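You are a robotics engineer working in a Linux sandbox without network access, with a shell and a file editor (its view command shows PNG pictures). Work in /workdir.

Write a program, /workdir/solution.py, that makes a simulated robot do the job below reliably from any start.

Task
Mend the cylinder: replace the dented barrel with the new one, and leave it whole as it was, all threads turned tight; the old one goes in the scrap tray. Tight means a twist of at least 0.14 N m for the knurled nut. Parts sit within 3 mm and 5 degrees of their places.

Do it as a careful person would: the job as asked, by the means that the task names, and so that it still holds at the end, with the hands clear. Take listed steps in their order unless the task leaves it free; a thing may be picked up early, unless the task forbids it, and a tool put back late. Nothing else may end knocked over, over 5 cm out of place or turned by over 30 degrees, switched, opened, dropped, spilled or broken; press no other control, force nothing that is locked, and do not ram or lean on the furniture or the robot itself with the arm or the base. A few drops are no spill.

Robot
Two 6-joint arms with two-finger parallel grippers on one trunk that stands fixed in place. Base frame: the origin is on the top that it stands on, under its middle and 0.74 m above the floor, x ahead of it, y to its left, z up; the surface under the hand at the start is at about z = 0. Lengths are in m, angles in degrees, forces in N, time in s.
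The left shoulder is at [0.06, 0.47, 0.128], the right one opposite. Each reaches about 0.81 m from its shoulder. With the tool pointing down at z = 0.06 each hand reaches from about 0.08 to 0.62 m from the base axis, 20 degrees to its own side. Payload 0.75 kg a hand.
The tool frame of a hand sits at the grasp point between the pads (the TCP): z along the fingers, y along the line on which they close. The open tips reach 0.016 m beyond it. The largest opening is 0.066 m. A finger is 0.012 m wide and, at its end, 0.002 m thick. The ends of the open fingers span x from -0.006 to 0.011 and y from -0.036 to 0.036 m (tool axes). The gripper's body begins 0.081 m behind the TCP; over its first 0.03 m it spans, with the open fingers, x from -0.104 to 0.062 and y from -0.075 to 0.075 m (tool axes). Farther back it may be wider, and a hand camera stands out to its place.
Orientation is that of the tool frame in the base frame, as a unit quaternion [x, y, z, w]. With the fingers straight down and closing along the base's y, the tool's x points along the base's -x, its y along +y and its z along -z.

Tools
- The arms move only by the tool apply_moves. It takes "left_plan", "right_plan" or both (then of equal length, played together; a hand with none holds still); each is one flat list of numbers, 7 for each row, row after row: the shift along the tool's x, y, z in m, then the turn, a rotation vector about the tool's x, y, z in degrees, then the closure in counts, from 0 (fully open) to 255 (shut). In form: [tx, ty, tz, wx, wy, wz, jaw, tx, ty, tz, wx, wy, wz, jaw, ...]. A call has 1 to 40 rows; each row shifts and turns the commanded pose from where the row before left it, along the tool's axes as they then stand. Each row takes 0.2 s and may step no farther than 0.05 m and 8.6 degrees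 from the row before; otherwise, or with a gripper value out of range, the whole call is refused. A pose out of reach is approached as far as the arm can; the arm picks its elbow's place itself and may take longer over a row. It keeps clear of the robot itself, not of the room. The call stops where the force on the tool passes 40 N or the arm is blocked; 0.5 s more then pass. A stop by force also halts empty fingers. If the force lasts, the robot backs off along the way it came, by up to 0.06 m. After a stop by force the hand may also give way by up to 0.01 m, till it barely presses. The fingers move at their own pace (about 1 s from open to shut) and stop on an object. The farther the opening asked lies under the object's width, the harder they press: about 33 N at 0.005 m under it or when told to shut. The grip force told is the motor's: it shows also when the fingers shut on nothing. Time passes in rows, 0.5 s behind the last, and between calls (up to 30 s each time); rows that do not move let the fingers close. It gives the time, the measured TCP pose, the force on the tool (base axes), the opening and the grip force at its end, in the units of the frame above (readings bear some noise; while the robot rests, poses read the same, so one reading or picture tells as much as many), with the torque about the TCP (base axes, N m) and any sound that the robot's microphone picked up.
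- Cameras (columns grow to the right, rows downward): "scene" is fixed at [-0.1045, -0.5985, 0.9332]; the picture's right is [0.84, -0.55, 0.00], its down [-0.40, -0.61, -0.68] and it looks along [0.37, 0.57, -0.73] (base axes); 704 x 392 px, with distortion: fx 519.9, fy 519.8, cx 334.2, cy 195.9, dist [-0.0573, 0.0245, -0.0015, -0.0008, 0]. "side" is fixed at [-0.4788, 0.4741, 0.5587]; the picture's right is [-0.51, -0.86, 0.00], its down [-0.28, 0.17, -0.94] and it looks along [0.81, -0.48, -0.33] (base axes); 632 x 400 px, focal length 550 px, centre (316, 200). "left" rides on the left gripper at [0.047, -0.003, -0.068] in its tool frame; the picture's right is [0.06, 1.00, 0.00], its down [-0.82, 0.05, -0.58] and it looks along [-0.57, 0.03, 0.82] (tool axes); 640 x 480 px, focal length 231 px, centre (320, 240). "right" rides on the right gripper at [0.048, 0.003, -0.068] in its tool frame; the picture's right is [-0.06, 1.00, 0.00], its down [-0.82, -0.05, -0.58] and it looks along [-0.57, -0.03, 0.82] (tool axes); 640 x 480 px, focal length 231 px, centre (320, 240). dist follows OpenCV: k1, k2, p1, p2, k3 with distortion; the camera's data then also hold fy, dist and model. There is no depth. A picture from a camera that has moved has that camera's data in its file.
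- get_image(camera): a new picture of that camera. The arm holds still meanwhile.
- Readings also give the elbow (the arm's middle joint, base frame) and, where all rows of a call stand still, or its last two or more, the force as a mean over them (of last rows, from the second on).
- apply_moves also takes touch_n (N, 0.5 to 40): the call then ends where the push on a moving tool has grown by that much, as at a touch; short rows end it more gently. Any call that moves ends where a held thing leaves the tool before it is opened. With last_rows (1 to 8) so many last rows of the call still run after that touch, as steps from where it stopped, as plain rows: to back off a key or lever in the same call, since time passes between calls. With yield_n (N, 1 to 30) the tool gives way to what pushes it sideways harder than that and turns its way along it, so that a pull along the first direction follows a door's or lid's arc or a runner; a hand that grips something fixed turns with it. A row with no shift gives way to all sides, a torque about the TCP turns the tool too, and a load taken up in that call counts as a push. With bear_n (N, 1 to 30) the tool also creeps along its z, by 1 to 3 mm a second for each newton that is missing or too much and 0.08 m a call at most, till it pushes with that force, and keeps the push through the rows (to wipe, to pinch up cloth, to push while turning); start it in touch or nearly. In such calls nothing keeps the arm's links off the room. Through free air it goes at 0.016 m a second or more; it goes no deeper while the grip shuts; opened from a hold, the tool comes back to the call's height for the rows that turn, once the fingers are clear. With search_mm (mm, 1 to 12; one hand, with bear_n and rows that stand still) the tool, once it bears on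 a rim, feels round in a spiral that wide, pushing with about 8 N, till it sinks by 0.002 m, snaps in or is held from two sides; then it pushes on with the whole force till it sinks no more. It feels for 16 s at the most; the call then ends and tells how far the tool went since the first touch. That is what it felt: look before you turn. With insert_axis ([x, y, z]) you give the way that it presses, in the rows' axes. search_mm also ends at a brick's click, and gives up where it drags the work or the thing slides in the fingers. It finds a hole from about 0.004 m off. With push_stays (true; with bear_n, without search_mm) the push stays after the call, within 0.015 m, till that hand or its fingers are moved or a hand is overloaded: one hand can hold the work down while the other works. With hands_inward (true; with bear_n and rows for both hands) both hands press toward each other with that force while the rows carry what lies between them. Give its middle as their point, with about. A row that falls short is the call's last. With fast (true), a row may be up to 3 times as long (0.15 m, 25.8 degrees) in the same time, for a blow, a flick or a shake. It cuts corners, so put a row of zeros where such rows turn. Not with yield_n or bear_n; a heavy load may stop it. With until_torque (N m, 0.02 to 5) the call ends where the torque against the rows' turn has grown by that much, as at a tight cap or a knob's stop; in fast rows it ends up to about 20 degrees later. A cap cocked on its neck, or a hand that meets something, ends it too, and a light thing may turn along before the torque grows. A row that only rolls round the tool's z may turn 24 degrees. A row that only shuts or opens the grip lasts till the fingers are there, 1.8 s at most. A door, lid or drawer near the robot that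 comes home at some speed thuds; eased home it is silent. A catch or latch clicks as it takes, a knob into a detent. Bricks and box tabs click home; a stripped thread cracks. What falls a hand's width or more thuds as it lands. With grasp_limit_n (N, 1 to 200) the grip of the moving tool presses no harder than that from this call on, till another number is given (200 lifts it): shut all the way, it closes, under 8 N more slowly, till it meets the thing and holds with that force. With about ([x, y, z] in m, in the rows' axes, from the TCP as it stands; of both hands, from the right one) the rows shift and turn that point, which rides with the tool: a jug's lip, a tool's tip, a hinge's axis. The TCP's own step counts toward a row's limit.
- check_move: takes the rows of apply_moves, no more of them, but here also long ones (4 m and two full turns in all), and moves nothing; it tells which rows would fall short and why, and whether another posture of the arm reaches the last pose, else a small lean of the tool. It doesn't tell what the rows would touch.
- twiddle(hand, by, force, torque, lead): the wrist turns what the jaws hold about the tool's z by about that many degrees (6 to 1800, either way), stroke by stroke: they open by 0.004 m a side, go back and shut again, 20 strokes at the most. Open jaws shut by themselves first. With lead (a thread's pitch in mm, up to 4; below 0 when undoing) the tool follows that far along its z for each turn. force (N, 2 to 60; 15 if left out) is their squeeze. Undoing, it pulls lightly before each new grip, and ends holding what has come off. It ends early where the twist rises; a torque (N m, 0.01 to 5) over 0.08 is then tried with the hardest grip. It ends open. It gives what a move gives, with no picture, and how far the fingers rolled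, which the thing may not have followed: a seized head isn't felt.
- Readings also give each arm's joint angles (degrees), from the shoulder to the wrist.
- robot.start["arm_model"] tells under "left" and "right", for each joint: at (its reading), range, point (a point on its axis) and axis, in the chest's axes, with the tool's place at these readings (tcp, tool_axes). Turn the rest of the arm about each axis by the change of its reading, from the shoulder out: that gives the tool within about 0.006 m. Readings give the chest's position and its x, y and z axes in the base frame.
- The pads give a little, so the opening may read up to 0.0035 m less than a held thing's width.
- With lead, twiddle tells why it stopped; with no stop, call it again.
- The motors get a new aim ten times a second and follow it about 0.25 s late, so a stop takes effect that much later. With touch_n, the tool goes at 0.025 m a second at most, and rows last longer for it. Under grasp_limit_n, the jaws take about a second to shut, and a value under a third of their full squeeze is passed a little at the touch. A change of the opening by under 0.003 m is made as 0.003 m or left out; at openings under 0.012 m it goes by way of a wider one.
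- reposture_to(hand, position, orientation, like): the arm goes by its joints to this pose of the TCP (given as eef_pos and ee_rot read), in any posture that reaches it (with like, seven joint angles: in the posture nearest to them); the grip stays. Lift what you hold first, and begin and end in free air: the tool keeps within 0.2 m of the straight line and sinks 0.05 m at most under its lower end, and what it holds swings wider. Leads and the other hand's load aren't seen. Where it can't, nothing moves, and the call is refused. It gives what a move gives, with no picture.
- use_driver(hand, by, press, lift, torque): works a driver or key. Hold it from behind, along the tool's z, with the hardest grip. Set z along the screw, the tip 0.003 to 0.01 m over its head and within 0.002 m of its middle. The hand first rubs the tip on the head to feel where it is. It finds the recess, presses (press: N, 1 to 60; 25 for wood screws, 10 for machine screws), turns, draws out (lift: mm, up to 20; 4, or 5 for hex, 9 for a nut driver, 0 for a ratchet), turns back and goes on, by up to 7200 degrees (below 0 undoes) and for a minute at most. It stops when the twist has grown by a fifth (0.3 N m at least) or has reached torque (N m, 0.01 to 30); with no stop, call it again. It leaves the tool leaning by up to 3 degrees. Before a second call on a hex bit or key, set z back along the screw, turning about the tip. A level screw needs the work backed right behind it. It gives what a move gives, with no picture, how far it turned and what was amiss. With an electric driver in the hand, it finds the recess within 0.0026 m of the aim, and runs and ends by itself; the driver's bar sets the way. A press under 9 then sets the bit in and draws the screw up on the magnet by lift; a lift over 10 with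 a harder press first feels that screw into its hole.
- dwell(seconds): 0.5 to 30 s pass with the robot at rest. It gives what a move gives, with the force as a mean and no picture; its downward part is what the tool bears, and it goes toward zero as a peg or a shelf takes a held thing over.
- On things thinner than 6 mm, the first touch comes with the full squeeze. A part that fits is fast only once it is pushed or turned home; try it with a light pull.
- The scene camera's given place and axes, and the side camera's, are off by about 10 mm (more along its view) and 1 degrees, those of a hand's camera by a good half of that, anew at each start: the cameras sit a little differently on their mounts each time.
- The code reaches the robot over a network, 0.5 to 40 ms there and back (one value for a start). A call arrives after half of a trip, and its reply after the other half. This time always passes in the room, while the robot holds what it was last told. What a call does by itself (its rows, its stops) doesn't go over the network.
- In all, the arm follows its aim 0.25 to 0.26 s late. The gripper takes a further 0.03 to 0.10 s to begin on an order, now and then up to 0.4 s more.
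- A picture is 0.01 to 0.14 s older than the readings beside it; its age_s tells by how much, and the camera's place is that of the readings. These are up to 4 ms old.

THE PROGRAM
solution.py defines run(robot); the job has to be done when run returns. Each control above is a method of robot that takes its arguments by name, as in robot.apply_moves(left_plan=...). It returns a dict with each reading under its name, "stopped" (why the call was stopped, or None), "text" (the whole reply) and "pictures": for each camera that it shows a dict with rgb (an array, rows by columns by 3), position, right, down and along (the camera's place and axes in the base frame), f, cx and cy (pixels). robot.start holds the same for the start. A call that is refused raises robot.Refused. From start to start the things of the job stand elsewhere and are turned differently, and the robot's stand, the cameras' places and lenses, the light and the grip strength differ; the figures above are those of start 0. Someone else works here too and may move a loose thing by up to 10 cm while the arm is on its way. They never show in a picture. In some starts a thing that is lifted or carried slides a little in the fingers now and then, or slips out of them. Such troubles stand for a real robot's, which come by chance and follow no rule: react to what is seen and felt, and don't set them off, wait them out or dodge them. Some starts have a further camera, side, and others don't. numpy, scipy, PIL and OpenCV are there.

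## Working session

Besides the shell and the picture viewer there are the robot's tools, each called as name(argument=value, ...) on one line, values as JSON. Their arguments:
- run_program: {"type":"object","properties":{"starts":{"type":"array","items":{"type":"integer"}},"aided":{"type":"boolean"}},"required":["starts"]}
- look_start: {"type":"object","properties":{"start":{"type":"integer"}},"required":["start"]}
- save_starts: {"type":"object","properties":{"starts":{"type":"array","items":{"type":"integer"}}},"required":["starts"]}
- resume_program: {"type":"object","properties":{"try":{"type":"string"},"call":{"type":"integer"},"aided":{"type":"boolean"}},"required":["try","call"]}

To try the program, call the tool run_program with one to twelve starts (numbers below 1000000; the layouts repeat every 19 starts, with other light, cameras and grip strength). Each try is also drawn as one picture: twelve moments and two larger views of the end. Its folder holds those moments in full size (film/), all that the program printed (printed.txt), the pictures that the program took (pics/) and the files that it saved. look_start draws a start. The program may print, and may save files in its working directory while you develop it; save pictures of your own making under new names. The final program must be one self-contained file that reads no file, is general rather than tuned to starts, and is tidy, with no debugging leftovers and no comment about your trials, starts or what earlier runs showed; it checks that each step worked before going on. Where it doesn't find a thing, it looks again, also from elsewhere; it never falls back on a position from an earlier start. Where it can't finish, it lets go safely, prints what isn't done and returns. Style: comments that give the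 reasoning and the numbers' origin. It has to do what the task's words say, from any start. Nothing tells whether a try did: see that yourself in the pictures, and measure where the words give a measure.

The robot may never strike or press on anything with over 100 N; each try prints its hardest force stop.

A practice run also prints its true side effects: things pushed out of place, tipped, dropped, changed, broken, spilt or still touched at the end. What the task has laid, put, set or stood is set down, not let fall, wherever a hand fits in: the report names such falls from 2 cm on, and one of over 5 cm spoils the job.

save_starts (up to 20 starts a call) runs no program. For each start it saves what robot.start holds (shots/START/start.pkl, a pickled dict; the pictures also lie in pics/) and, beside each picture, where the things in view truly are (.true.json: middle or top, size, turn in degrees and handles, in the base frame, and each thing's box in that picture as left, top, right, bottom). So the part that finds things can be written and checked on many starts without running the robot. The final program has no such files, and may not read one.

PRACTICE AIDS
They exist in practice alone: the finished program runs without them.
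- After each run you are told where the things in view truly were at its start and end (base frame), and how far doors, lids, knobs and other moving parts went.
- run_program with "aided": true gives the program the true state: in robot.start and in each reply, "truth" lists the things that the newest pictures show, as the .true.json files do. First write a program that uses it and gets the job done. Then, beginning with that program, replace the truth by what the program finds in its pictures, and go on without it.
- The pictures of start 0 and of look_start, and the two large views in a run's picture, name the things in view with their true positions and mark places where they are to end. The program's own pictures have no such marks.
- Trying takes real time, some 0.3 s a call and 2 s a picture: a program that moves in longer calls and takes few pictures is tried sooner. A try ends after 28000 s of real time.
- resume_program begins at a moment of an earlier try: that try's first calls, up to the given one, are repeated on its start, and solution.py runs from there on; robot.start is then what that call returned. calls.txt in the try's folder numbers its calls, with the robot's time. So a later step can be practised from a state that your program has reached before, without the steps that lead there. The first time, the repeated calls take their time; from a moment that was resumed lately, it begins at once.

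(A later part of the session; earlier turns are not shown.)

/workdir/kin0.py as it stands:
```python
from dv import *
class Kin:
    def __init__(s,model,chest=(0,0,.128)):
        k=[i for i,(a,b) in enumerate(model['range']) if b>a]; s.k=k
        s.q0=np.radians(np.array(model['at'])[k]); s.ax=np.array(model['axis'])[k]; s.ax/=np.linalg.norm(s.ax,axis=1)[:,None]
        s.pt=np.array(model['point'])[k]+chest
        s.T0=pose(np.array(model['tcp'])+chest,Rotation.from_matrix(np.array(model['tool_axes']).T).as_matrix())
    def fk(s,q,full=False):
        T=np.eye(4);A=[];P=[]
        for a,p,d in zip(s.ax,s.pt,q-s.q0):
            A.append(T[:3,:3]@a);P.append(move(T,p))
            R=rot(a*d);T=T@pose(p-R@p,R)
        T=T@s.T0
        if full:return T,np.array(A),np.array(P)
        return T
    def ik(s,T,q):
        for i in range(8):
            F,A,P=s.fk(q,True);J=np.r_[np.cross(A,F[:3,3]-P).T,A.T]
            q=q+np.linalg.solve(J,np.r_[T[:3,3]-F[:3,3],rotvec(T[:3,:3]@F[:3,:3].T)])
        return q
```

```bash
cd /workdir; ls; cat build.py; cat src/p0_head.py src/p1_edges.py
```

```text
__pycache__
an1.py
ba.pkl
ba.py
boot.py
build.py
cal0.py
cal1.pkl
cal1.py
cal2.pkl
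cal2.py
cal3.py
cal4.py
core.py
dev0.py
dv.py
kin0.py
mont.py
pics
runs
shots
solution.py
src
start0
summ.py
t1.py
v
import glob
src='\n\n'.join(open(f).read().rstrip('\n')+'\n' for f in sorted(glob.glob('/workdir/src/p*.py')))
open('/workdir/core.py','w').write(src)
import math

import cv2
import numpy as np
from scipy import linalg, ndimage
from scipy.spatial.transform import Rotation

MM = 0.001
UP = np.array([0.0, 0.0, 1.0])


# ---------------------------------------------------------------- poses

def rot(vec):
    return cv2.Rodrigues(np.asarray(vec, float))[0]


def rotvec(matrix):
    return Rotation.from_matrix(matrix).as_rotvec()


def pose(position=(0, 0, 0), axes=None):
    T = np.eye(4)
    T[:3, 3] = position
    if axes is not None:
        T[:3, :3] = axes
    return T


def spin(degrees):
    return pose(axes=rot(UP * math.radians(degrees)))


def shift(x=0.0, y=0.0, z=0.0):
    return pose((x, y, z))


def inv(T):
    return pose(-T[:3, :3].T @ T[:3, 3], T[:3, :3].T)


def move(T, points):
    return np.asarray(points, float) @ T[:3, :3].T + T[:3, 3]


def twist(d):
    """Six numbers (shift, rotation vector) as a pose."""
    return pose(d[:3], rot(d[3:]))


def untwist(T):
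    return np.r_[T[:3, 3], rotvec(T[:3, :3])]


def wrap(degrees, period=360.0):
    return (degrees + period / 2) % period - period / 2


def heading(T):
    return math.degrees(math.atan2(T[1, 0], T[0, 0]))


def lean(T):
    """Degrees between a pose's z axis and the vertical, either way up."""
    return math.degrees(math.acos(min(1.0, abs(T[2, 2]))))


def norm(v):
    return float(np.linalg.norm(v))
# ---------------------------------------------------------------- pictures and edge models

class Picture:
    """One camera frame as an ideal pinhole picture; `given` is the camera pose that came with it."""

    def __init__(self, data):
        self.f, self.centre = float(data["f"]), np.array([data["cx"], data["cy"]], float)
        rgb = np.ascontiguousarray(data["rgb"], dtype=np.uint8)
        if data.get("dist") is not None:
            ideal = np.array([[self.f, 0, data["cx"]], [0, self.f, data["cy"]], [0, 0, 1.0]])
            lens = ideal.copy()
            lens[1, 1] = data.get("fy", self.f)
            rgb = cv2.undistort(rgb, lens, np.array(data["dist"], float), None, ideal)
        self.rgb = rgb
        self.height, self.width = rgb.shape[:2]
        # One exposure for all pictures, so that one contrast threshold serves in any light.
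        self.image = rgb.astype(np.float32) * np.float32(150.0 / max(np.percentile(rgb[::4, ::4].mean(2), 75), 30))
        axes = np.array([data["right"], data["down"], data["along"]], float).T
        self.given = pose(data["position"], Rotation.from_matrix(axes).as_matrix())
        self.free = np.ones(rgb.shape[:2], bool)

    def project(self, points):
        return points[..., :2] / np.maximum(points[..., 2:], 1e-4) * self.f + self.centre

    def rays(self, pixels):
        xy = (np.asarray(pixels, float) - self.centre) / self.f
        return np.concatenate([xy, np.ones(xy.shape[:-1] + (1,))], -1)

    def on_level(self, camera, pixels, z):
        """Where the rays through these pixels meet the height z."""
        way = self.rays(pixels) @ camera[:3, :3].T
        return camera[:3, 3] + way * (z - camera[2, 3]) / np.minimum(way[..., 2:], -1e-3)

    def shows(self, pixels, margin=3):
        x, y = pixels[..., 0], pixels[..., 1]
        inside = (x > margin) & (y > margin) & (x < self.width - 1 - margin) & (y < self.height - 1 - margin)
        return inside & self.free[np.clip(y, 0, self.height - 1).astype(int), np.clip(x, 0, self.width - 1).astype(int)]

    def colours(self, pixels):
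        flat = np.asarray(pixels, np.float32).reshape(-1, 2)
        count = len(flat)
        flat = np.resize(flat, (count // 1024 + 1, 1024, 2))
        found = cv2.remap(self.image, flat, None, cv2.INTER_LINEAR, borderMode=cv2.BORDER_REPLICATE)
        return found.reshape(-1, 3)[:count].reshape(np.shape(pixels)[:-1] + (3,))

    def contrast(self, pixels, normals, reach):
        """Colour change per pixel along each normal, in half-pixel steps, averaged along the edge."""
        steps = np.arange(-reach - 1, reach + 1.01, 0.5)
        along = np.stack([-normals[:, 1], normals[:, 0]], 1)
        line = pixels[:, None] + steps[None, :, None] * normals[:, None]
        profile = sum(self.colours(line + side * along[:, None]) for side in (-1.0, 0.0, 1.0)) / 3
        return steps[1:-1], np.linalg.norm(profile[:, 2:] - profile[:, :-2], axis=2) / math.sqrt(3)

    def edges_near(self, pixels, normals, reach):
        """Offsets along each normal of the contrast peaks, and how sure each is (0 where there is none)."""
        steps, g = self.contrast(pixels, normals, reach)
        before, at, after = g[:, :-2], g[:, 1:-1], g[:, 2:]
        peak = (at >= before) & (at > after) & (at > 0.35 * ndimage.maximum_filter1d(g, 9, axis=1)[:, 1:-1])
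        offsets = steps[1:-1] + 0.25 * (before - after) / np.minimum(before - 2 * at + after, -1e-6) * peak
        return offsets, peak * at ** 2 / (at ** 2 + 10.0 ** 2) * (at > 4)


class Shape:
    """A rigid thing as the edges that show in a picture and the solids that hide other edges (mm in, m out)."""

    def __init__(self):
        self.points, self.ways = np.zeros((0, 3)), np.zeros((0, 3))
        self.sides, self.boxes, self.drums = [], [], []

    def _add(self, points, ways):
        self.points, self.ways = np.r_[self.points, points * MM], np.r_[self.ways, ways]
        return self

    def line(self, a, b, count):
        a, b = np.array(a, float), np.array(b, float)
        return self._add(a + np.outer((np.arange(count) + 1) / (count + 1), b - a), np.tile((b - a) / norm(b - a), (count, 1)))

    def outline(self, hx, hy, z, count):
        corners = [(hx, hy, z), (-hx, hy, z), (-hx, -hy, z), (hx, -hy, z)]
        for k in range(4):
            self.line(corners[k - 1], corners[k], count)
        return self

    def circle(self, x, y, z, r, count):
        t = (np.arange(count) + 0.5) * 2 * math.pi / count
        return self._add(np.c_[x + r * np.cos(t), y + r * np.sin(t), np.full(count, z)], np.c_[-np.sin(t), np.cos(t), 0 * t])

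    def box(self, hx, hy, z0, z1):
        self.boxes.append((np.array([-hx, -hy, z0]) * MM, np.array([hx, hy, z1]) * MM))
        return self

    def drum(self, x, y, r, z0, z1, count=0):
        """An upright cylinder, with `count` points on each of its two outlines."""
        self.drums.append(np.array([x, y, r, z0, z1]) * MM)
        if count:
            self.sides.append((np.array([x, y]) * MM, r * MM, (z0 + (z1 - z0) * (np.arange(count) + 1) / (count + 1)) * MM))
        return self

    def edges(self, eye):
        points, ways = [self.points], [self.ways]
        for middle, r, heights in self.sides:
            towards = eye[:2] - middle
            grazing = math.acos(min(1.0, r / max(norm(towards), 1e-6)))
            for angle in math.atan2(towards[1], towards[0]) + np.array([-grazing, grazing]):
                points.append(np.c_[np.tile(middle + r * np.array([math.cos(angle), math.sin(angle)]), (len(heights), 1)), heights])
                ways.append(np.tile(UP, (len(heights), 1)))
        return np.concatenate(points), np.concatenate(ways)

    def hides(self, eye, points):
        """Which sight lines pass through a solid; solids are shrunk a little so that their own edges show."""
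        way = points - eye
        way = np.where(np.abs(way) < 1e-9, 1e-9, way)
        hidden = np.zeros(len(points), bool)
        skin = 0.15 * MM
        for low, high in self.boxes:
            a, b = (low + skin - eye) / way, (high - skin - eye) / way
            hidden |= np.maximum(np.minimum(a, b).max(1), 0) < np.minimum(np.maximum(a, b).min(1), 1)
        flat = (way[:, :2] ** 2).sum(1)
        for x, y, r, z0, z1 in self.drums:
            off = eye[:2] - (x, y)
            middle = -(way[:, :2] @ off) / flat
            half = np.sqrt(np.maximum(middle ** 2 - (off @ off - (r - skin) ** 2) / flat, 0))
            a, b = (z0 + skin - eye[2]) / way[:, 2], (z1 - skin - eye[2]) / way[:, 2]
            enter = np.maximum(np.maximum(middle - half, np.minimum(a, b)), 0)
            hidden |= enter < np.minimum(np.minimum(middle + half, np.maximum(a, b)), 1)
        return hidden


def visible_edges(pic, camera, things, hiding=()):
    """Edge points and directions of (shape, pose) pairs that the camera can see, in the frame of the poses."""
    points, ways = [], []
    for shape, T in things:
        p, w = shape.edges(move(inv(T), camera[:3, 3]))
        points.append(move(T, p))
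        ways.append(w @ T[:3, :3].T)
    points, ways = np.concatenate(points), np.concatenate(ways)
    local = move(inv(camera), points)
    seen = (local[:, 2] > 0.01) & pic.shows(pic.project(local))
    for shape, T in list(things) + list(hiding):
        back = inv(T)
        seen &= ~shape.hides(move(back, camera[:3, 3]), move(back, points))
    return points[seen], ways[seen]


def in_picture(pic, camera, points, ways):
    """Pixels and edge normals."""
    local = move(inv(camera), points)
    pixels = pic.project(local)
    along = pic.project(local + 1e-4 * ways @ camera[:3, :3]) - pixels
    along /= np.maximum(np.linalg.norm(along, axis=1, keepdims=True), 1e-9)
    return pixels, np.c_[along[:, 1], -along[:, 0]]


def edge_terms(pic, camera, points, ways, blur):
    """For a least-squares fit: each point's miss in pixels, its weight, and the miss's slope by the point's place.

    Every contrast peak near a point votes, the nearer the more; a point with no peak within `blur` drops out.
    """
    pixels, normals = in_picture(pic, camera, points, ways)
    offsets, sure = pic.edges_near(pixels, normals, math.ceil(2.5 * blur + 0.5))
    votes = sure * np.exp(-0.5 * (offsets / blur) ** 2)
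    total = votes.sum(1)
    miss = (votes * offsets).sum(1) / np.maximum(total, 1e-9)
    local = move(inv(camera), points)
    slope = np.c_[normals, -(normals * local[:, :2]).sum(1) / local[:, 2]] * pic.f / local[:, 2:]
    return miss, total / (total + 0.25), slope @ camera[:3, :3].T


def support(pic, camera, things, hiding=()):
    """The share of the visible edge points that have an edge within a pixel, and their number."""
    points, ways = visible_edges(pic, camera, things, hiding)
    if not len(points):
        return 0.0, 0
    offsets, sure = pic.edges_near(*in_picture(pic, camera, points, ways), 2)
    return float(np.minimum(1.5 * (sure * np.exp(-0.5 * (offsets / 0.7) ** 2)).max(1), 1).mean()), len(points)


def fit_pose(edges_at, pic, camera, pivot, spread, blurs):
    """Slide a set of edges onto the picture. Returns the motion that does it and that motion's covariance.

    `edges_at(motion)` gives the visible edges after a motion; `spread` is the prior (6 x 6) on the motion,
    as a shift and turn in the axes of the pose `pivot`.
    """
    prior, d = np.linalg.inv(spread), np.zeros(6)
    info, axes = prior, pivot[:3, :3]
    for blur in blurs:
        points, ways = edges_at(pivot @ twist(d) @ inv(pivot))
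        if len(points) < 6:
            break
        miss, weight, slope = edge_terms(pic, camera, points, ways, blur)
        J = np.c_[slope @ axes, np.cross(points - move(pivot, d[:3]), slope) @ axes]
        # Neighbouring points err together, so each counts as if it were good to a pixel or so.
        weight = weight / max(0.8, blur) ** 2
        info = prior + J.T @ (J * weight[:, None])
        step = np.linalg.solve(info, J.T @ (weight * miss) - prior @ d)
        d = np.r_[d[:3] + step[:3], rotvec(rot(step[3:]) @ rot(d[3:]))]
    return pivot @ twist(d) @ inv(pivot), np.linalg.inv(info)


def spread_of(mm, degrees):
    return np.diag(np.r_[np.broadcast_to(mm, 3) * MM, np.radians(np.broadcast_to(degrees, 3))] ** 2)


def best_shift(pic, camera, points, ways, reach):
    """The whole-picture shift in pixels that puts most edge points on edges, as a turn of the things about the camera."""
    pixels, normals = in_picture(pic, camera, points, ways)
    steps, g = pic.contrast(pixels, normals, math.ceil(1.5 * reach))
    g = ndimage.maximum_filter1d(g ** 2 / (g ** 2 + 15.0 ** 2), 3, axis=1)
    grid = np.stack(np.meshgrid(*[np.arange(-reach, reach + 0.1, 1.0)] * 2), -1).reshape(-1, 2)
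    index = np.rint((grid @ normals.T - steps[0]) * 2).astype(int)
    best = grid[g[np.arange(len(points)), index].mean(1).argmax()]
    a, b = pic.rays([pixels.mean(0), pixels.mean(0) + best])
    return camera @ pose(axes=rot(np.cross(a, b) / norm(a) / norm(b))) @ inv(camera)
```

```bash
cd /workdir; cat src/p2_shapes.py src/p3_hand.py; cat dv.py mont.py
```

```text
# ---------------------------------------------------------------- the cylinder's parts
# Sizes in mm, measured in close-up pictures. Each part has its origin in the middle of its seating face.

CORNERS = [(-23, -23), (23, 23), (-23, 23), (23, -23)]   # tie rods, in crosswise order
BARREL_SEAT, COVER_SEAT, NUT_SEAT, ROD_TOP = 70, 140, 160, 170


def stand_shape():
    s = Shape().outline(49.8, 74.8, 7, 22).outline(50, 75, 0.5, 22).box(50, 75, 0, 7.5)
    s.outline(39.7, 43, 45.4, 12).box(40, 43, 8, 45.6).outline(30, 30, 46, 10).box(30, 30, 46, BARREL_SEAT)
    for x, y in CORNERS:
        s.circle(math.copysign(34, x), math.copysign(61, y), 12.7, 6.5, 12)
        s.drum(x, y, 2.6, BARREL_SEAT, NUT_SEAT, 12)
    return s


STAND = stand_shape()
NUT = (Shape().circle(0, 0, 20, 10.83, 28).circle(0, 0, 20, 3.15, 12).circle(0, 0, 8, 10.83, 24)
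       .drum(0, 0, 10.83, 8, 20, 3).drum(0, 0, 6.45, 0, 8, 2))
COVER = (Shape().outline(29.9, 29.9, 0, 14).outline(29.9, 29.9, 20, 14).box(30, 30, 0, 20)
         .circle(0, 0, 22, 7.9, 20).circle(0, 0, 22, 4.4, 14))
OLD_BARREL = Shape().drum(0, 0, 26.7, 0, 70).circle(0, 0, 10.8, 27, 30).circle(0, 0, 28.4, 27, 30)


def finger_shape(gap):
    """The fingers' three straight outline edges in the tool frame."""
    s = Shape()
    for side in (-1, 1):
        for a, b, count in (((8.36, 2.21, 15), (14.35, 15.35, -15), 24), ((8, 0.13, 16.2), (-0.3, 0, 15.8), 8),
                            ((-1.65, 0, 15), (-24.66, 6.39, -48), 36)):
            s.line(*[(x, side * (y + gap / 2 / MM), z) for x, y, z in (a, b)], count)
    return s


FINGER_OUTLINE = np.array([(8.4, 0, 16), (8.4, 2.2, 16), (15, 16, -17), (27.5, 25, -45), (27.5, 48, -45), (0, 48, -62),
                           (-27, 7, -56), (-1.6, 0, 16)]) * MM
# ---------------------------------------------------------------- one arm

OPEN, SHUT = 0, 255
TIP = 16 * MM                                             # the fingertips lie this far beyond the TCP
FLIP = pose(axes=np.diag([-1.0, 1.0, -1.0]))              # fingers down, camera on the robot's side
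SLACK = np.radians([0.1, 1.0, 0.3, 0.15, 0.15, 0.1])      # half the dead band of each joint, from step tests
LOCAL_ERROR = spread_of(0.7, 0.15)                        # what joint offsets leave unexplained


class Trouble(Exception):
    """A step did not work out."""


def jaw_for(gap):
    return float(np.clip((0.066 - gap) / 0.066 * 243, OPEN, SHUT))


class Hand:
    """An arm with its camera. Poses are the hand's true ones, as far as the pictures have shown them.

    The motors' readings are off by a shifted base, an offset in each joint and a small rest that changes from
    place to place; a Kalman filter learns all three from pictures of the cylinder.
    """

    def __init__(self, robot, name):
        self.robot, self.name = robot, name
        start = robot.start
        model = start["arm_model"][name]
        chest = pose(start["chest position"], np.array(start["chest axes"]).T)
        self.live = [k for k, (low, high) in enumerate(model["range"]) if high > low]
        self.limits = np.radians(np.array(model["range"])[self.live])
        self.rest = np.radians(np.array(model["at"])[self.live])
        self.axes = np.array(model["axis"])[self.live] @ chest[:3, :3].T
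        self.axes /= np.linalg.norm(self.axes, axis=1, keepdims=True)
        self.pivots = move(chest, np.array(model["point"])[self.live])
        self.rest_pose = chest @ pose(model["tcp"], Rotation.from_matrix(np.array(model["tool_axes"]).T).as_matrix())
        self.shoulder = self.pivots[1]
        self.given_mount = inv(self.rest_pose) @ Picture(start["pictures"][name]).given
        self.mount = self.given_mount
        self.errors = np.zeros(18)
        self.doubt = linalg.block_diag(spread_of([20, 20, 6], [0.3, 0.3, 2]), np.eye(6) * math.radians(2.5) ** 2, LOCAL_ERROR)
        self.q, self.jaw, self.reply = self.rest.copy(), OPEN, start
        self.gap = start[name + "_finger_gap"]
        self.aim, self.middle = self.rest.copy(), np.zeros(6)

    # -- kinematics

    def forward(self, q):
        """The pose that the motors would read, and its Jacobian."""
        T, J = np.eye(4), np.zeros((6, 6))
        for k in range(6):
            J[:3, k], J[3:, k] = move(T, self.pivots[k]), T[:3, :3] @ self.axes[k]
            R = rot(self.axes[k] * (q[k] - self.rest[k]))
            T = T @ pose(self.pivots[k] - R @ self.pivots[k], R)
        T = T @ self.rest_pose
        J[:3] = np.cross(J[3:].T, T[:3, 3] - J[:3].T).T
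        return T, J

    def inverse(self, T, q, hold_shoulder=False):
        """Joint angles near q for a pose, and by how much they miss it (m; a degree counts as 0.5 mm)."""
        q, weight = q.copy(), np.array([1, 1, 1, 0.03, 0.03, 0.03])
        for _ in range(40):
            F, J = self.forward(q)
            miss = weight * np.r_[T[:3, 3] - F[:3, 3], rotvec(T[:3, :3] @ F[:3, :3].T)]
            J = J * weight[:, None] * [1, not hold_shoulder, 1, 1, 1, 1]
            step = np.linalg.solve(J.T @ J + 1e-7 * np.eye(6), J.T @ miss)
            q = np.clip(q + step * min(1.0, 0.4 / max(abs(step).max(), 1e-9)), *self.limits.T)
            if abs(step).max() < 1e-5:
                break
        return q, norm(miss)

    def tool_at(self, q, errors):
        return twist(errors[:6]) @ self.forward(q + errors[6:12])[0] @ twist(errors[12:])

    @property
    def tool(self):
        return self.tool_at(self.q, self.errors)

    @property
    def camera(self):
        return self.tool @ self.mount

    def joints_for(self, T, near, hold_shoulder=False):
        e = self.errors
        q, miss = self.inverse(inv(twist(e[:6])) @ T @ inv(twist(e[12:])), near + e[6:12], hold_shoulder)
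        return q - e[6:12], miss

    def slope(self):
        """How the tool's pose, in its own axes, changes with each of the 18 errors."""
        back = inv(self.tool)
        return np.array([untwist(back @ self.tool_at(self.q, self.errors + d)) for d in 1e-5 * np.eye(18)]).T / 1e-5

    # -- readings

    def read(self, reply):
        """Take the joint angles from a reply, refined by its TCP position, which has more digits."""
        self.reply, self.gap = reply, reply[self.name + "_finger_gap"]
        q = np.radians(np.array(reply[self.name + "_joint angles"])[self.live])
        F, J = self.forward(q)
        turn = Rotation.from_quat(reply[self.name + "_ee_rot"]).as_matrix()
        weight = 1 / np.array([0.12 * MM] * 3 + [0.0008] * 3)
        miss = np.r_[reply[self.name + "_eef_pos"] - F[:3, 3], rotvec(turn @ F[:3, :3].T)]
        q = q + np.linalg.lstsq(np.r_[J * weight[:, None], np.eye(6) / 0.0007], np.r_[miss * weight, np.zeros(6)], rcond=None)[0]
        # The local error fades with the way travelled (over about 0.1 m), and a little with every move.
        keep = 0.93 * math.exp(-norm((q - self.q) * [4, 4, 4, 2, 2, 0.7]))
        fade = np.r_[np.ones(12), np.full(6, keep)]
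        self.errors, self.doubt = self.errors * fade, self.doubt * np.outer(fade, fade)
        self.doubt[12:, 12:] += (1 - keep ** 2) * LOCAL_ERROR
        self.q = q
        return reply

    def picture(self):
        pic = Picture(self.robot.get_image(camera=self.name)["pictures"][self.name])
        self.q = self.inverse(pic.given @ inv(self.given_mount), self.q)[0]
        return pic

    def mask_fingers(self, pic):
        mask = np.zeros(pic.free.shape, np.uint8)
        for side in (-1, 1):
            outline = (FINGER_OUTLINE + [0, self.gap / 2, 0]) * [1, side, 1]
            cv2.fillPoly(mask, [np.rint(pic.project(move(inv(self.mount), outline))).astype(np.int32)], 1)
        pic.free = cv2.dilate(mask, np.ones((7, 7), np.uint8)) == 0
        return pic

    def view(self):
        return self.mask_fingers(self.picture())

    def find_mount(self, pic):
        """Find where the camera truly sits on the hand, from the outline of the open fingers. Returns the fit's quality."""
        fingers = finger_shape(self.gap)
        outward = np.where(fingers.points[:, 1] > 0, 1.0, -1.0)[:, None]
        grey = cv2.GaussianBlur(np.log(pic.image.mean(2) + 20), (0, 0), 1.5)
        best, span = np.zeros(3), 18 * MM
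        for step in (2 * MM, 0.7 * MM):
            axis = np.arange(-span, span + 1e-9, step)
            grid = best + np.stack(np.meshgrid(axis, axis, axis), -1).reshape(-1, 3)
            local = move(inv(self.given_mount), fingers.points[::2] - grid[:, None])
            pixels = pic.project(local)
            across = in_picture(pic, self.given_mount, fingers.points, fingers.ways)[1] * outward
            inner, outer = [ndimage.map_coordinates(grey, np.moveaxis(pixels + d * across[::2], -1, 0)[::-1], order=0, mode="nearest")
                            for d in (2.5 * step / MM, -2.5 * step / MM)]
            sign = np.sign((across * (pic.project(move(inv(self.given_mount), outward * [0, self.gap / 2 + 0.008, 0] + [0.004, 0, -0.005]))
                                      - pic.project(move(inv(self.given_mount), fingers.points)))).sum(1))[::2]
            best, span = grid[np.clip((outer - inner) * sign, -0.5, 0.5).sum(1).argmax()], 2.8 * MM
        camera = pose(best) @ self.given_mount
        M, _ = fit_pose(lambda M: (move(M, fingers.points), fingers.ways @ M[:3, :3].T), pic, camera, camera,
                        spread_of(4, 1), [4, 3, 3, 2, 2, 1.5, 1, 1, 0.8, 0.8])
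        return inv(M) @ camera, support(pic, camera, [(fingers, M)])[0]

    def locate(self, pic, things, hiding=(), tries=8):
        """Correct the hand's pose from a picture of things that stand fixed. Returns whether they were recognised."""
        tool, camera, slope = self.tool, self.camera, self.slope()
        spread = slope @ self.doubt @ slope.T
        dice, best = np.random.default_rng(0), (0.0, None, None)
        for attempt in range(tries):
            wide = spread + (spread_of(1.5, 0.4) if attempt else spread_of(0.2, 0.05))
            first = tool @ twist(dice.multivariate_normal(np.zeros(6), wide) * (attempt > 1)) @ inv(tool)

            def edges_at(M):
                # The things move against the hand, while what the hand holds stays.
                return visible_edges(pic, camera, [(shape, M @ first @ T) for shape, T in things], hiding)

            points, ways = edges_at(np.eye(4))
            if len(points) < 40:
                continue
            reach = 3 * pic.f * math.sqrt(np.trace(wide[3:, 3:]) / 3 + np.trace(wide[:3, :3]) / 3 / 0.15 ** 2)
            if reach > 5:
                first = best_shift(pic, camera, points, ways, min(round(reach), 40)) @ first
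            M, _ = fit_pose(edges_at, pic, camera, tool, 4 * wide, [3, 3, 2, 2, 1.5, 1.5, 1, 1] if reach > 5 else [2, 1.5, 1.5, 1, 1])
            score = support(pic, camera, [(shape, M @ first @ T) for shape, T in things], hiding)[0]
            best = max(best, (score, attempt, M @ first))
            if score > 0.75:
                break
        self.score = best[0]
        if best[0] < 0.6:
            return False
        first, weak = best[2], spread_of(5, 2)
        M, noise = fit_pose(edges_at, pic, camera, tool, weak, [1, 0.8, 0.8])
        seen = untwist(inv(tool) @ inv(M @ first) @ tool)
        gain = self.doubt @ slope.T @ np.linalg.inv(spread + noise + spread_of(0.05, 0.02))
        # Large corrections are not linear, so the update is repeated about its own result.
        before = self.errors
        for _ in range(3):
            self.errors = before + gain @ (untwist(inv(self.tool) @ tool @ twist(seen)) + slope @ (self.errors - before))
        self.doubt = self.doubt - gain @ slope @ self.doubt
        self.doubt = (self.doubt + self.doubt.T) / 2
        return True

    # -- moving

    def call(self, rows, **options):
        plan = [float(x) for row in rows for x in row]
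        return self.read(self.robot.apply_moves(**{self.name + "_plan": plan}, **options))

    def forget_aim(self):
        """After a call that has set the motors' aim itself, take it to lie where the hand is."""
        self.aim, self.middle = self.q.copy(), np.zeros(6)

    def follow(self, path, rest=1, **options):
        """Go through these joint angles, one row each, leading every joint by its dead band. Returns why it stopped."""
        for begin in range(0, len(path), 40 - rest):
            rows, q, at = [], self.q, self.forward(self.aim)[0]
            lead = np.clip(self.aim - q - self.middle, -SLACK, SLACK)
            start, travel = q, np.zeros(6)
            for goal in path[begin:begin + 40 - rest]:
                step = goal - q
                lead = np.where(abs(step) > 3e-4, np.sign(step) * SLACK, lead)
                travel = np.where(step * travel >= 0, travel + step, step)
                q, self.aim = goal, goal + self.middle + lead
                to = self.forward(self.aim)[0]
                d = untwist(inv(at) @ to)
                rows.append([*d[:3], *np.degrees(d[3:]), self.jaw])
                at = to
            stopped = self.call(rows + [[0] * 6 + [self.jaw]] * rest, **options)["stopped"]
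            if stopped:
                self.forget_aim()
                return stopped
            # A joint that has moved trails by its whole dead band, which shows where the band's middle lies.
            lag = self.aim - self.q
            moved = (abs(travel) > 0.004) & (abs(self.q - start) > 0.003)
            self.middle = np.where(moved, self.middle + 0.7 * (lag - lead - self.middle), self.middle)
            self.middle = np.clip(self.middle, lag - 1.5 * SLACK, lag + 1.5 * SLACK)
        return None

    def line_to(self, T, step=0.025):
        """Joint angles along the straight line to T, where a turn about the fingers goes the way the wrist allows."""
        now, path = self.tool, []
        last, miss = self.joints_for(T, self.guess_joints(T))
        if miss > 3 * MM:
            raise Trouble(f"the {self.name} hand cannot reach {np.round(T[:3, 3], 3)}")
        if abs(last[1] - self.q[1]) < math.radians(0.4) and norm(T[:3, 3] - now[:3, 3]) < 4 * MM:
            # The shoulder sticks most, so small corrections are left to the other joints at the cost of a slight lean.
            last = self.joints_for(T, np.r_[last[0], self.q[1], last[2:]], hold_shoulder=True)[0]
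        turn = abs(last - self.q)
        count = math.ceil(max(norm(T[:3, 3] - now[:3, 3]) / step, (turn[0] + turn[3:].sum()) / math.radians(5.5), 1e-6))
        for share in np.arange(1, count) / count:
            q = self.q + share * (last - self.q)
            between = self.tool_at(q, self.errors)
            between[:3, 3] = now[:3, 3] + share * (T[:3, 3] - now[:3, 3])
            path.append(self.joints_for(between, q)[0])
        return path + [last]

    def guess_joints(self, T):
        """A first guess for the inverse kinematics: elbow up, waist towards T, wrist roll within its range."""
        q = np.radians([0, 5, 85, 0, 90, 0])
        for joint in (0, 5):
            F, J = self.forward(q)
            have, want = (F[:2, 3] - self.shoulder[:2], T[:2, 3] - self.shoulder[:2]) if joint == 0 else (F[:2, 1], T[:2, 1])
            q[joint] = math.atan2(have[0] * want[1] - have[1] * want[0], have @ want) * np.sign(J[5, joint])
        return q

    def go(self, T, step=0.025, **options):
        return self.follow(self.line_to(T, step), **options)

    def miss(self, T):
        """How far the hand is from T: sideways and along its axis (m), and in angle (degrees)."""
        d = untwist(inv(T) @ self.tool)
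        return norm(d[:2]), abs(d[2]), math.degrees(norm(d[3:]))

    def settle(self, T, within=0.5 * MM, along=1.5 * MM, degrees=0.8, tries=10):
        """Each move ends a few tenths of a millimetre off by chance, so repeat it till one ends near enough."""
        for _ in range(tries):
            if (np.array(self.miss(T)) < (within, along, degrees)).all():
                return True
            if self.go(T):
                break
        return False

    def set_jaw(self, jaw, **options):
        self.jaw = jaw
        self.call([[0] * 6 + [jaw]] * 2, **options)
from core import *
import pickle
np.set_printoptions(precision=4,suppress=True,linewidth=200)
def draw(pic,camera,edges,s=3,crop=None,col=(0,255,0),im=None,gamma=0.75):
    if im is None:
        im=cv2.resize(((pic.rgb[:,:,::-1]/255.)**gamma*255).astype(np.uint8),None,fx=s,fy=s,interpolation=cv2.INTER_CUBIC)
    if len(edges[0]):
        px,n=in_picture(pic,camera,*edges)
        for p in px: cv2.circle(im,(int((p[0]+.5)*s),int((p[1]+.5)*s)),1,col,-1)
    if crop: return im[crop[1]*s:crop[3]*s,crop[0]*s:crop[2]*s]
    return im
import sys,cv2,numpy as np
def mont(files,out,cols,scale=1.0):
    ims=[]
    for f in files:
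        im=cv2.imread(f) if isinstance(f,str) else f
        im=cv2.resize(im,None,fx=scale,fy=scale,interpolation=cv2.INTER_AREA if scale<1 else cv2.INTER_CUBIC)
        if isinstance(f,str): cv2.putText(im,f[-32:],(3,12),0,0.4,(0,255,255),1)
        ims.append(im)
    h=max(i.shape[0] for i in ims);w=max(i.shape[1] for i in ims)
    rows=(len(ims)+cols-1)//cols
    M=np.zeros((rows*h,cols*w,3),np.uint8)
    for k,i in enumerate(ims):
        M[k//cols*h:k//cols*h+i.shape[0],k%cols*w:k%cols*w+i.shape[1]]=i
    cv2.imwrite(out,M)
if __name__=='__main__':
    mont(sys.argv[4:],sys.argv[1],int(sys.argv[2]),float(sys.argv[3]))
```

```bash
cd /workdir; cat solution.py; cat cal1.py | head -80; cat shots/0/pics/000_left.true.json | head -c 3000
```

```text
import sys; sys.path.insert(0,'/workdir')
from kin0 import *
import dev0
from dev0 import down
def run(robot):
    tr=robot.start['truth']
    c=np.array([t for t in tr if t['name']=='end cover'][0]['centre']);c[2]=0
    cy=[t for t in tr if t['name']=='end cover'][0]['yaw']+90
    h='left' if c[1]>0.01 else 'right'; sg=1 if h=='left' else -1
    o=dev0.Arm(robot,'right' if h=='left' else 'left'); o.show=lambda *x:None
    o.go([0.3,-sg*0.47,0.33],down(0))
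    a=dev0.Arm(robot,h); a.show=lambda *x:None
    K=Kin(robot.start['arm_model'][h]);mv=[]
    def go(p=None,R=None,**k):
        a.go(p,R,**k);mv.append((pose(a.p,a.R),{k:v for k,v in a.r.items() if k!='pictures'}))
    go(c+[0,0,0.25],down(0),hold=3);a.pic()
    for yaw in (-40,-80,-120,-160,-100,-20,40,80):
        go(None,down(yaw*sg),hold=3);a.pic()
    go(None,down(0),hold=3);a.pic()
    for p,yaw in [((-.05,0,.23),0),((.04,0,.23),0),((0,.04,.23),0),((0,-.03,.23),0),((0,.1,.30),-45),((.08,.1,.25),-110),((-.08,.12,.25),-60),((-.02,.2,.22),-90),((0.02,.3,.2),-90),((0.02,.3,.1),-90),((0.02,.3,.07),-90),((0.0,.2,.12),-90),((0.0,.2,.25),-90)]:
        go(c+np.array(p)*[1,sg,1],down(yaw*sg),hold=3); a.pic()
    go([0.25,sg*0.22,0.14],down(-sg*0),hold=3) if abs(c[1]-sg*.22)>.17 else go([0.3,sg*0.32,0.14],down(0),hold=3)
    a.pic()
    for j in (60,110,160,200,0):
        go(jaw=j,hold=2); a.pic()
    pickle.dump((h,c,cy,robot.start,a.log,mv),open('log.pkl','wb'))
from kin0 import *
import glob,sys
from scipy.optimize import least_squares
def model():
    s=Shape()
    s.outline(49.8,74.8,7,22).outline(50,75,.5,22).box(50,75,0,7.5)
    s.outline(39.7,43,45.4,12).box(40,43,8,45.6)
    s.outline(30,30,46,10).box(30,30,46,70)
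    s.outline(29.9,29.9,140,14).outline(29.9,29.9,160,14).box(30,30,140,160)
    s.drum(0,0,26.8,70,140).circle(0,0,80.8,27,30).circle(0,0,98.4,27,30)
    s.circle(0,0,162,7.9,16).circle(0,0,162,4.4,12)
    for a in(-1,1):
        for b in(-1,1):
            s.circle(a*34,b*61,12.7,6.5,12)
            s.drum(a*23,b*23,2.6,70,140,10)
            s.circle(a*23,b*23,180,10.83,24).circle(a*23,b*23,180,3.15,10).circle(a*23,b*23,168,10.83,24).drum(a*23,b*23,10.83,168,180,3).drum(a*23,b*23,6.45,160,168,2)
    return s
m=model();rng=np.random.default_rng(0)
def acquire(pic,cam,C,n,sp,reach):
    th=lambda M:visible_edges(pic,cam,[(m,M@C)]);best=(0,None,None)
    for i in range(n):
        M0=cam@twist(rng.normal(0,1,6)*np.sqrt(np.diag(sp))*(i>0))@inv(cam)
        e=th(M0)
        if len(e[0])<30:continue
        M0=best_shift(pic,cam,*e,reach)@M0
        M,cov=fit_pose(lambda M:th(M@M0),pic,cam,cam,spread_of(10,3),[4,3,3,2,2,1.5,1.5,1,1,.8,.8])
        sc=support(pic,cam,[(m,M@M0@C)])[0]
        if sc>best[0]:best=(sc,inv(M@M0)@cam,cov)
        if sc>.78:break
    return best
if __name__=='__main__':
  out={}
  for d in sorted(glob.glob('runs/005_*')):
    h,c,cy,S,L,mv=pickle.load(open(d+'/log.pkl','rb'));C=shift(*c)@spin(cy)
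    K=Kin(S['arm_model'][h]);X0=inv(K.T0)@Picture(S['pictures'][h]).given
    x=np.zeros(11);D=[]
    def res(x):
        r=[untwist(inv(K.fk(q+np.r_[x[:5],0])@X0@twist(x[5:11]))@c)*[1e3,1e3,1e3,200,200,200] for q,c,_,_ in D]
        return np.r_[np.ravel(r),x*np.r_[[20]*5,[150]*3,[20]*3]]
    sc=[]
    for i,l in enumerate(L[:23]):
        pic=Picture(l['pic']);pic.free=~ndimage.binary_dilation(ndimage.binary_opening(pic.image.max(2)<55,iterations=6),iterations=3)
        q=K.ik(pic.given@inv(X0),np.radians(np.array(l['r'][h+'_joint angles'])[K.k]))
        cam=K.fk(q+np.r_[x[:5],0])@X0@twist(x[5:11])
        s,cam,cov=acquire(pic,cam,C,40 if i<2 else 10,spread_of(6,2.5) if i<2 else spread_of(2,.5),35 if i<1 else 12)
        sc.append(s)
        if s>.7:
            D.append((q,cam,cov,i));x=least_squares(res,x).x
    print(d,h,(np.array(sc)*100).astype(int));print('   off',np.degrees(x[:5]).round(2),(x[5:8]*1e3).round(1),np.degrees(x[8:]).round(2))
    out[d]=(K,X0,D,x)
  pickle.dump(out,open('cal1.pkl','wb'))
{"time_s": 0.0, "things": [{"name": "new barrel", "centre": [0.325, 0.144, 0.035], "size": [0.053, 0.053, 0.07], "yaw": -49.0, "tilt": 0, "foot_top_z": [0.0, 0.07], "box": [270, 137, 311, 184]}, {"name": "end cover", "centre": [0.235, 0.075, 0.149], "size": [0.06, 0.06, 0.027], "yaw": -90.0, "tilt": 0, "foot_top_z": [0.135, 0.162], "box": [151, 52, 235, 130]}, {"name": "knurled nut", "centre": [0.212, 0.098, 0.17], "size": [0.022, 0.022, 0.02], "yaw": -90.0, "tilt": 0, "foot_top_z": [0.16, 0.18], "box": [179, 42, 214, 78]}, {"name": "knurled nut", "centre": [0.258, 0.098, 0.17], "size": [0.022, 0.022, 0.02], "yaw": -90.0, "tilt": 0, "foot_top_z": [0.16, 0.18], "box": [197, 110, 227, 139]}, {"name": "knurled nut", "centre": [0.212, 0.052, 0.17], "size": [0.022, 0.022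, 0.02], "yaw": -90.0, "tilt": 0, "foot_top_z": [0.16, 0.18], "box": [122, 43, 161, 78]}, {"name": "knurled nut", "centre": [0.258, 0.052, 0.17], "size": [0.022, 0.022, 0.02], "yaw": -90.0, "tilt": 0, "foot_top_z": [0.16, 0.18], "box": [147, 110, 180, 138]}, {"name": "dented barrel", "centre": [0.235, 0.075, 0.105], "size": [0.053, 0.053, 0.07], "yaw": -90.0, "tilt": 0, "foot_top_z": [0.07, 0.14], "box": [224, 69, 248, 115]}, {"name": "scrap tray", "top": [0.319, -0.163, 0.004], "size": [0.16, 0.14], "yaw": -79.0}, {"name": "leaflet", "centre": [0.512, 0.198, 0.133], "size": [0.42, 0.193, 0.265], "yaw": -83.0, "tilt": 0, "foot_top_z": [0.0, 0.265], "box": [191, 195, 473, 397]}, {"name": "blue parts tray", "centre": [0.255, 0.395, 0.008], "size": [0.17, 0.15, 0.016], "yaw": -90.0, "tilt": 0, "foot_top_z": [0.0, 0.016], "box": [396, 35, 559, 162]}, {"name": "scrap tray", "centre": [0.319, -0.163, 0.018], "size": [0.17, 0.15, 0.035], "yaw": -79.0, "tilt": 0, "foot_top_z": [0.0, 0.035], "box": [25, 87, 182, 202]}]}
```

View /workdir/start0/pics/000_scene.png

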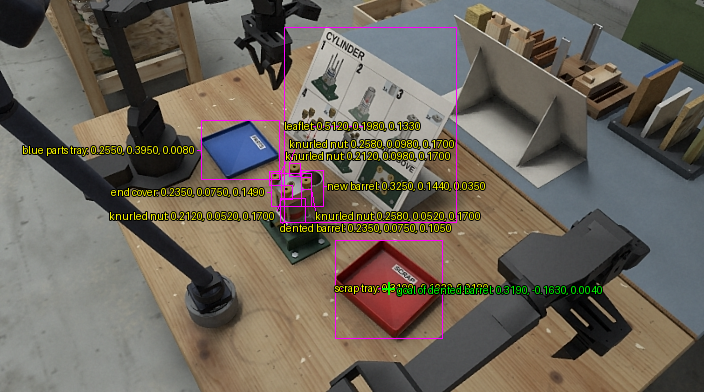

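```bash
cd /workdir; ls runs; head -12 runs/005_start0/calls.txt | cut -c1-200; python3 - <<'E'
import pickle
S=pickle.load(open('shots/0/start.pkl','rb'))
print(S.keys()); print(S['text'][:1500]); print(S['arm_model']['left'])
E
```

```text
002_start0
003_start0
004_start0
005_start0
005_start1
005_start13
005_start17
005_start2
005_start23
005_start4
005_start8
1 0.8 s apply_moves
2 3.1 s apply_moves
3 3.1 s get_image
4 5.2 s apply_moves
5 5.2 s get_image
6 7.3 s apply_moves
7 7.3 s get_image
8 9.5 s apply_moves
9 9.5 s get_image
10 11.8 s apply_moves
11 11.8 s get_image
12 14.5 s apply_moves
dict_keys(['stopped', 'text', 't', 'left_eef_pos', 'left_ee_rot', 'left_force', 'left_moment', 'left_finger_gap', 'left_gripper_force', 'left_joint angles', 'left_elbow', 'right_eef_pos', 'right_ee_rot', 'right_force', 'right_moment', 'right_finger_gap', 'right_gripper_force', 'right_joint angles', 'right_elbow', 'chest position', 'chest axes', 'pictures', 'arm_model'])
t: 0.0
left_eef_pos: [0.2811, 0.2166, 0.3313]
left_ee_rot: [0.0, 1.0, 0.003, -0.002]
left_force: [-0.5, 0.2, -0.1]
left_moment: [0.02, 0.03, 0.01]
left_finger_gap: 0.0659
left_gripper_force: 0.1
left_joint angles: [48.9, -0.7, 0.0, 70.7, 0.0, 110.5, 48.9]
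left_elbow: [0.0971, 0.428, 0.429]
right_eef_pos: [0.3003, -0.4703, 0.3264]
right_ee_rot: [-0.001, 1.0, -0.001, -0.004]
right_force: [-0.6, 0.1, 0.4]
right_moment: [-0.01, -0.05, 0.01]
right_finger_gap: 0.0659
right_gripper_force: 0.2
right_joint angles: [0.1, -19.2, 0.0, 90.8, -0.1, 108.9, -0.2]
right_elbow: [0.0169, -0.47, 0.4309]
chest position: [0.0, 0.0001, 0.128]
chest axes: [[1.0, 0.0, 0.0], [0.0, 1.0, 0.0], [0.0, 0.0, 1.0]]
{'at': [48.91, -0.68, 0.0, 70.74, -0.01, 110.48, 48.87], 'range': [[-175.0, 175.0], [-104.0, 70.0], [0.0, 0.0], [2.0, 178.0], [-175.0, 175.0], [-105.0, 126.0], [-175.0, 175.0]], 'point': [[0.06, 0.47, -0.048], [0.06, 0.47, 0.0], [0.06, 0.47, 0.0], [0.0968, 0.4278, 0.3007], [0.2204, 0.2861, 0.369], [0.2821, 0.2153, 0.4031], [0.2815, 0.216, 0.2983]], 'axis': [[0.0, 0.0, -1.0], [0.7536, 0.6573, 0.0], [0.0, 0.0, 0.0], [0.7536, 0.6573, 0.0], [-0.6179, 0.7084, -0.3411], [0.7536, 0.6574, 0.0002], [0.006, -0.0072, 1.0]], 'slides': [False, False, False, False, False, False, False], 'tcp': [0.281, 0.2167, 0.2033], 'tool_axes': [[-1.0, -0.0002, 0.0052], [-0.0002, 1.0, 0.0072], [-0.0052, 0.0072, -1.0]]}
```

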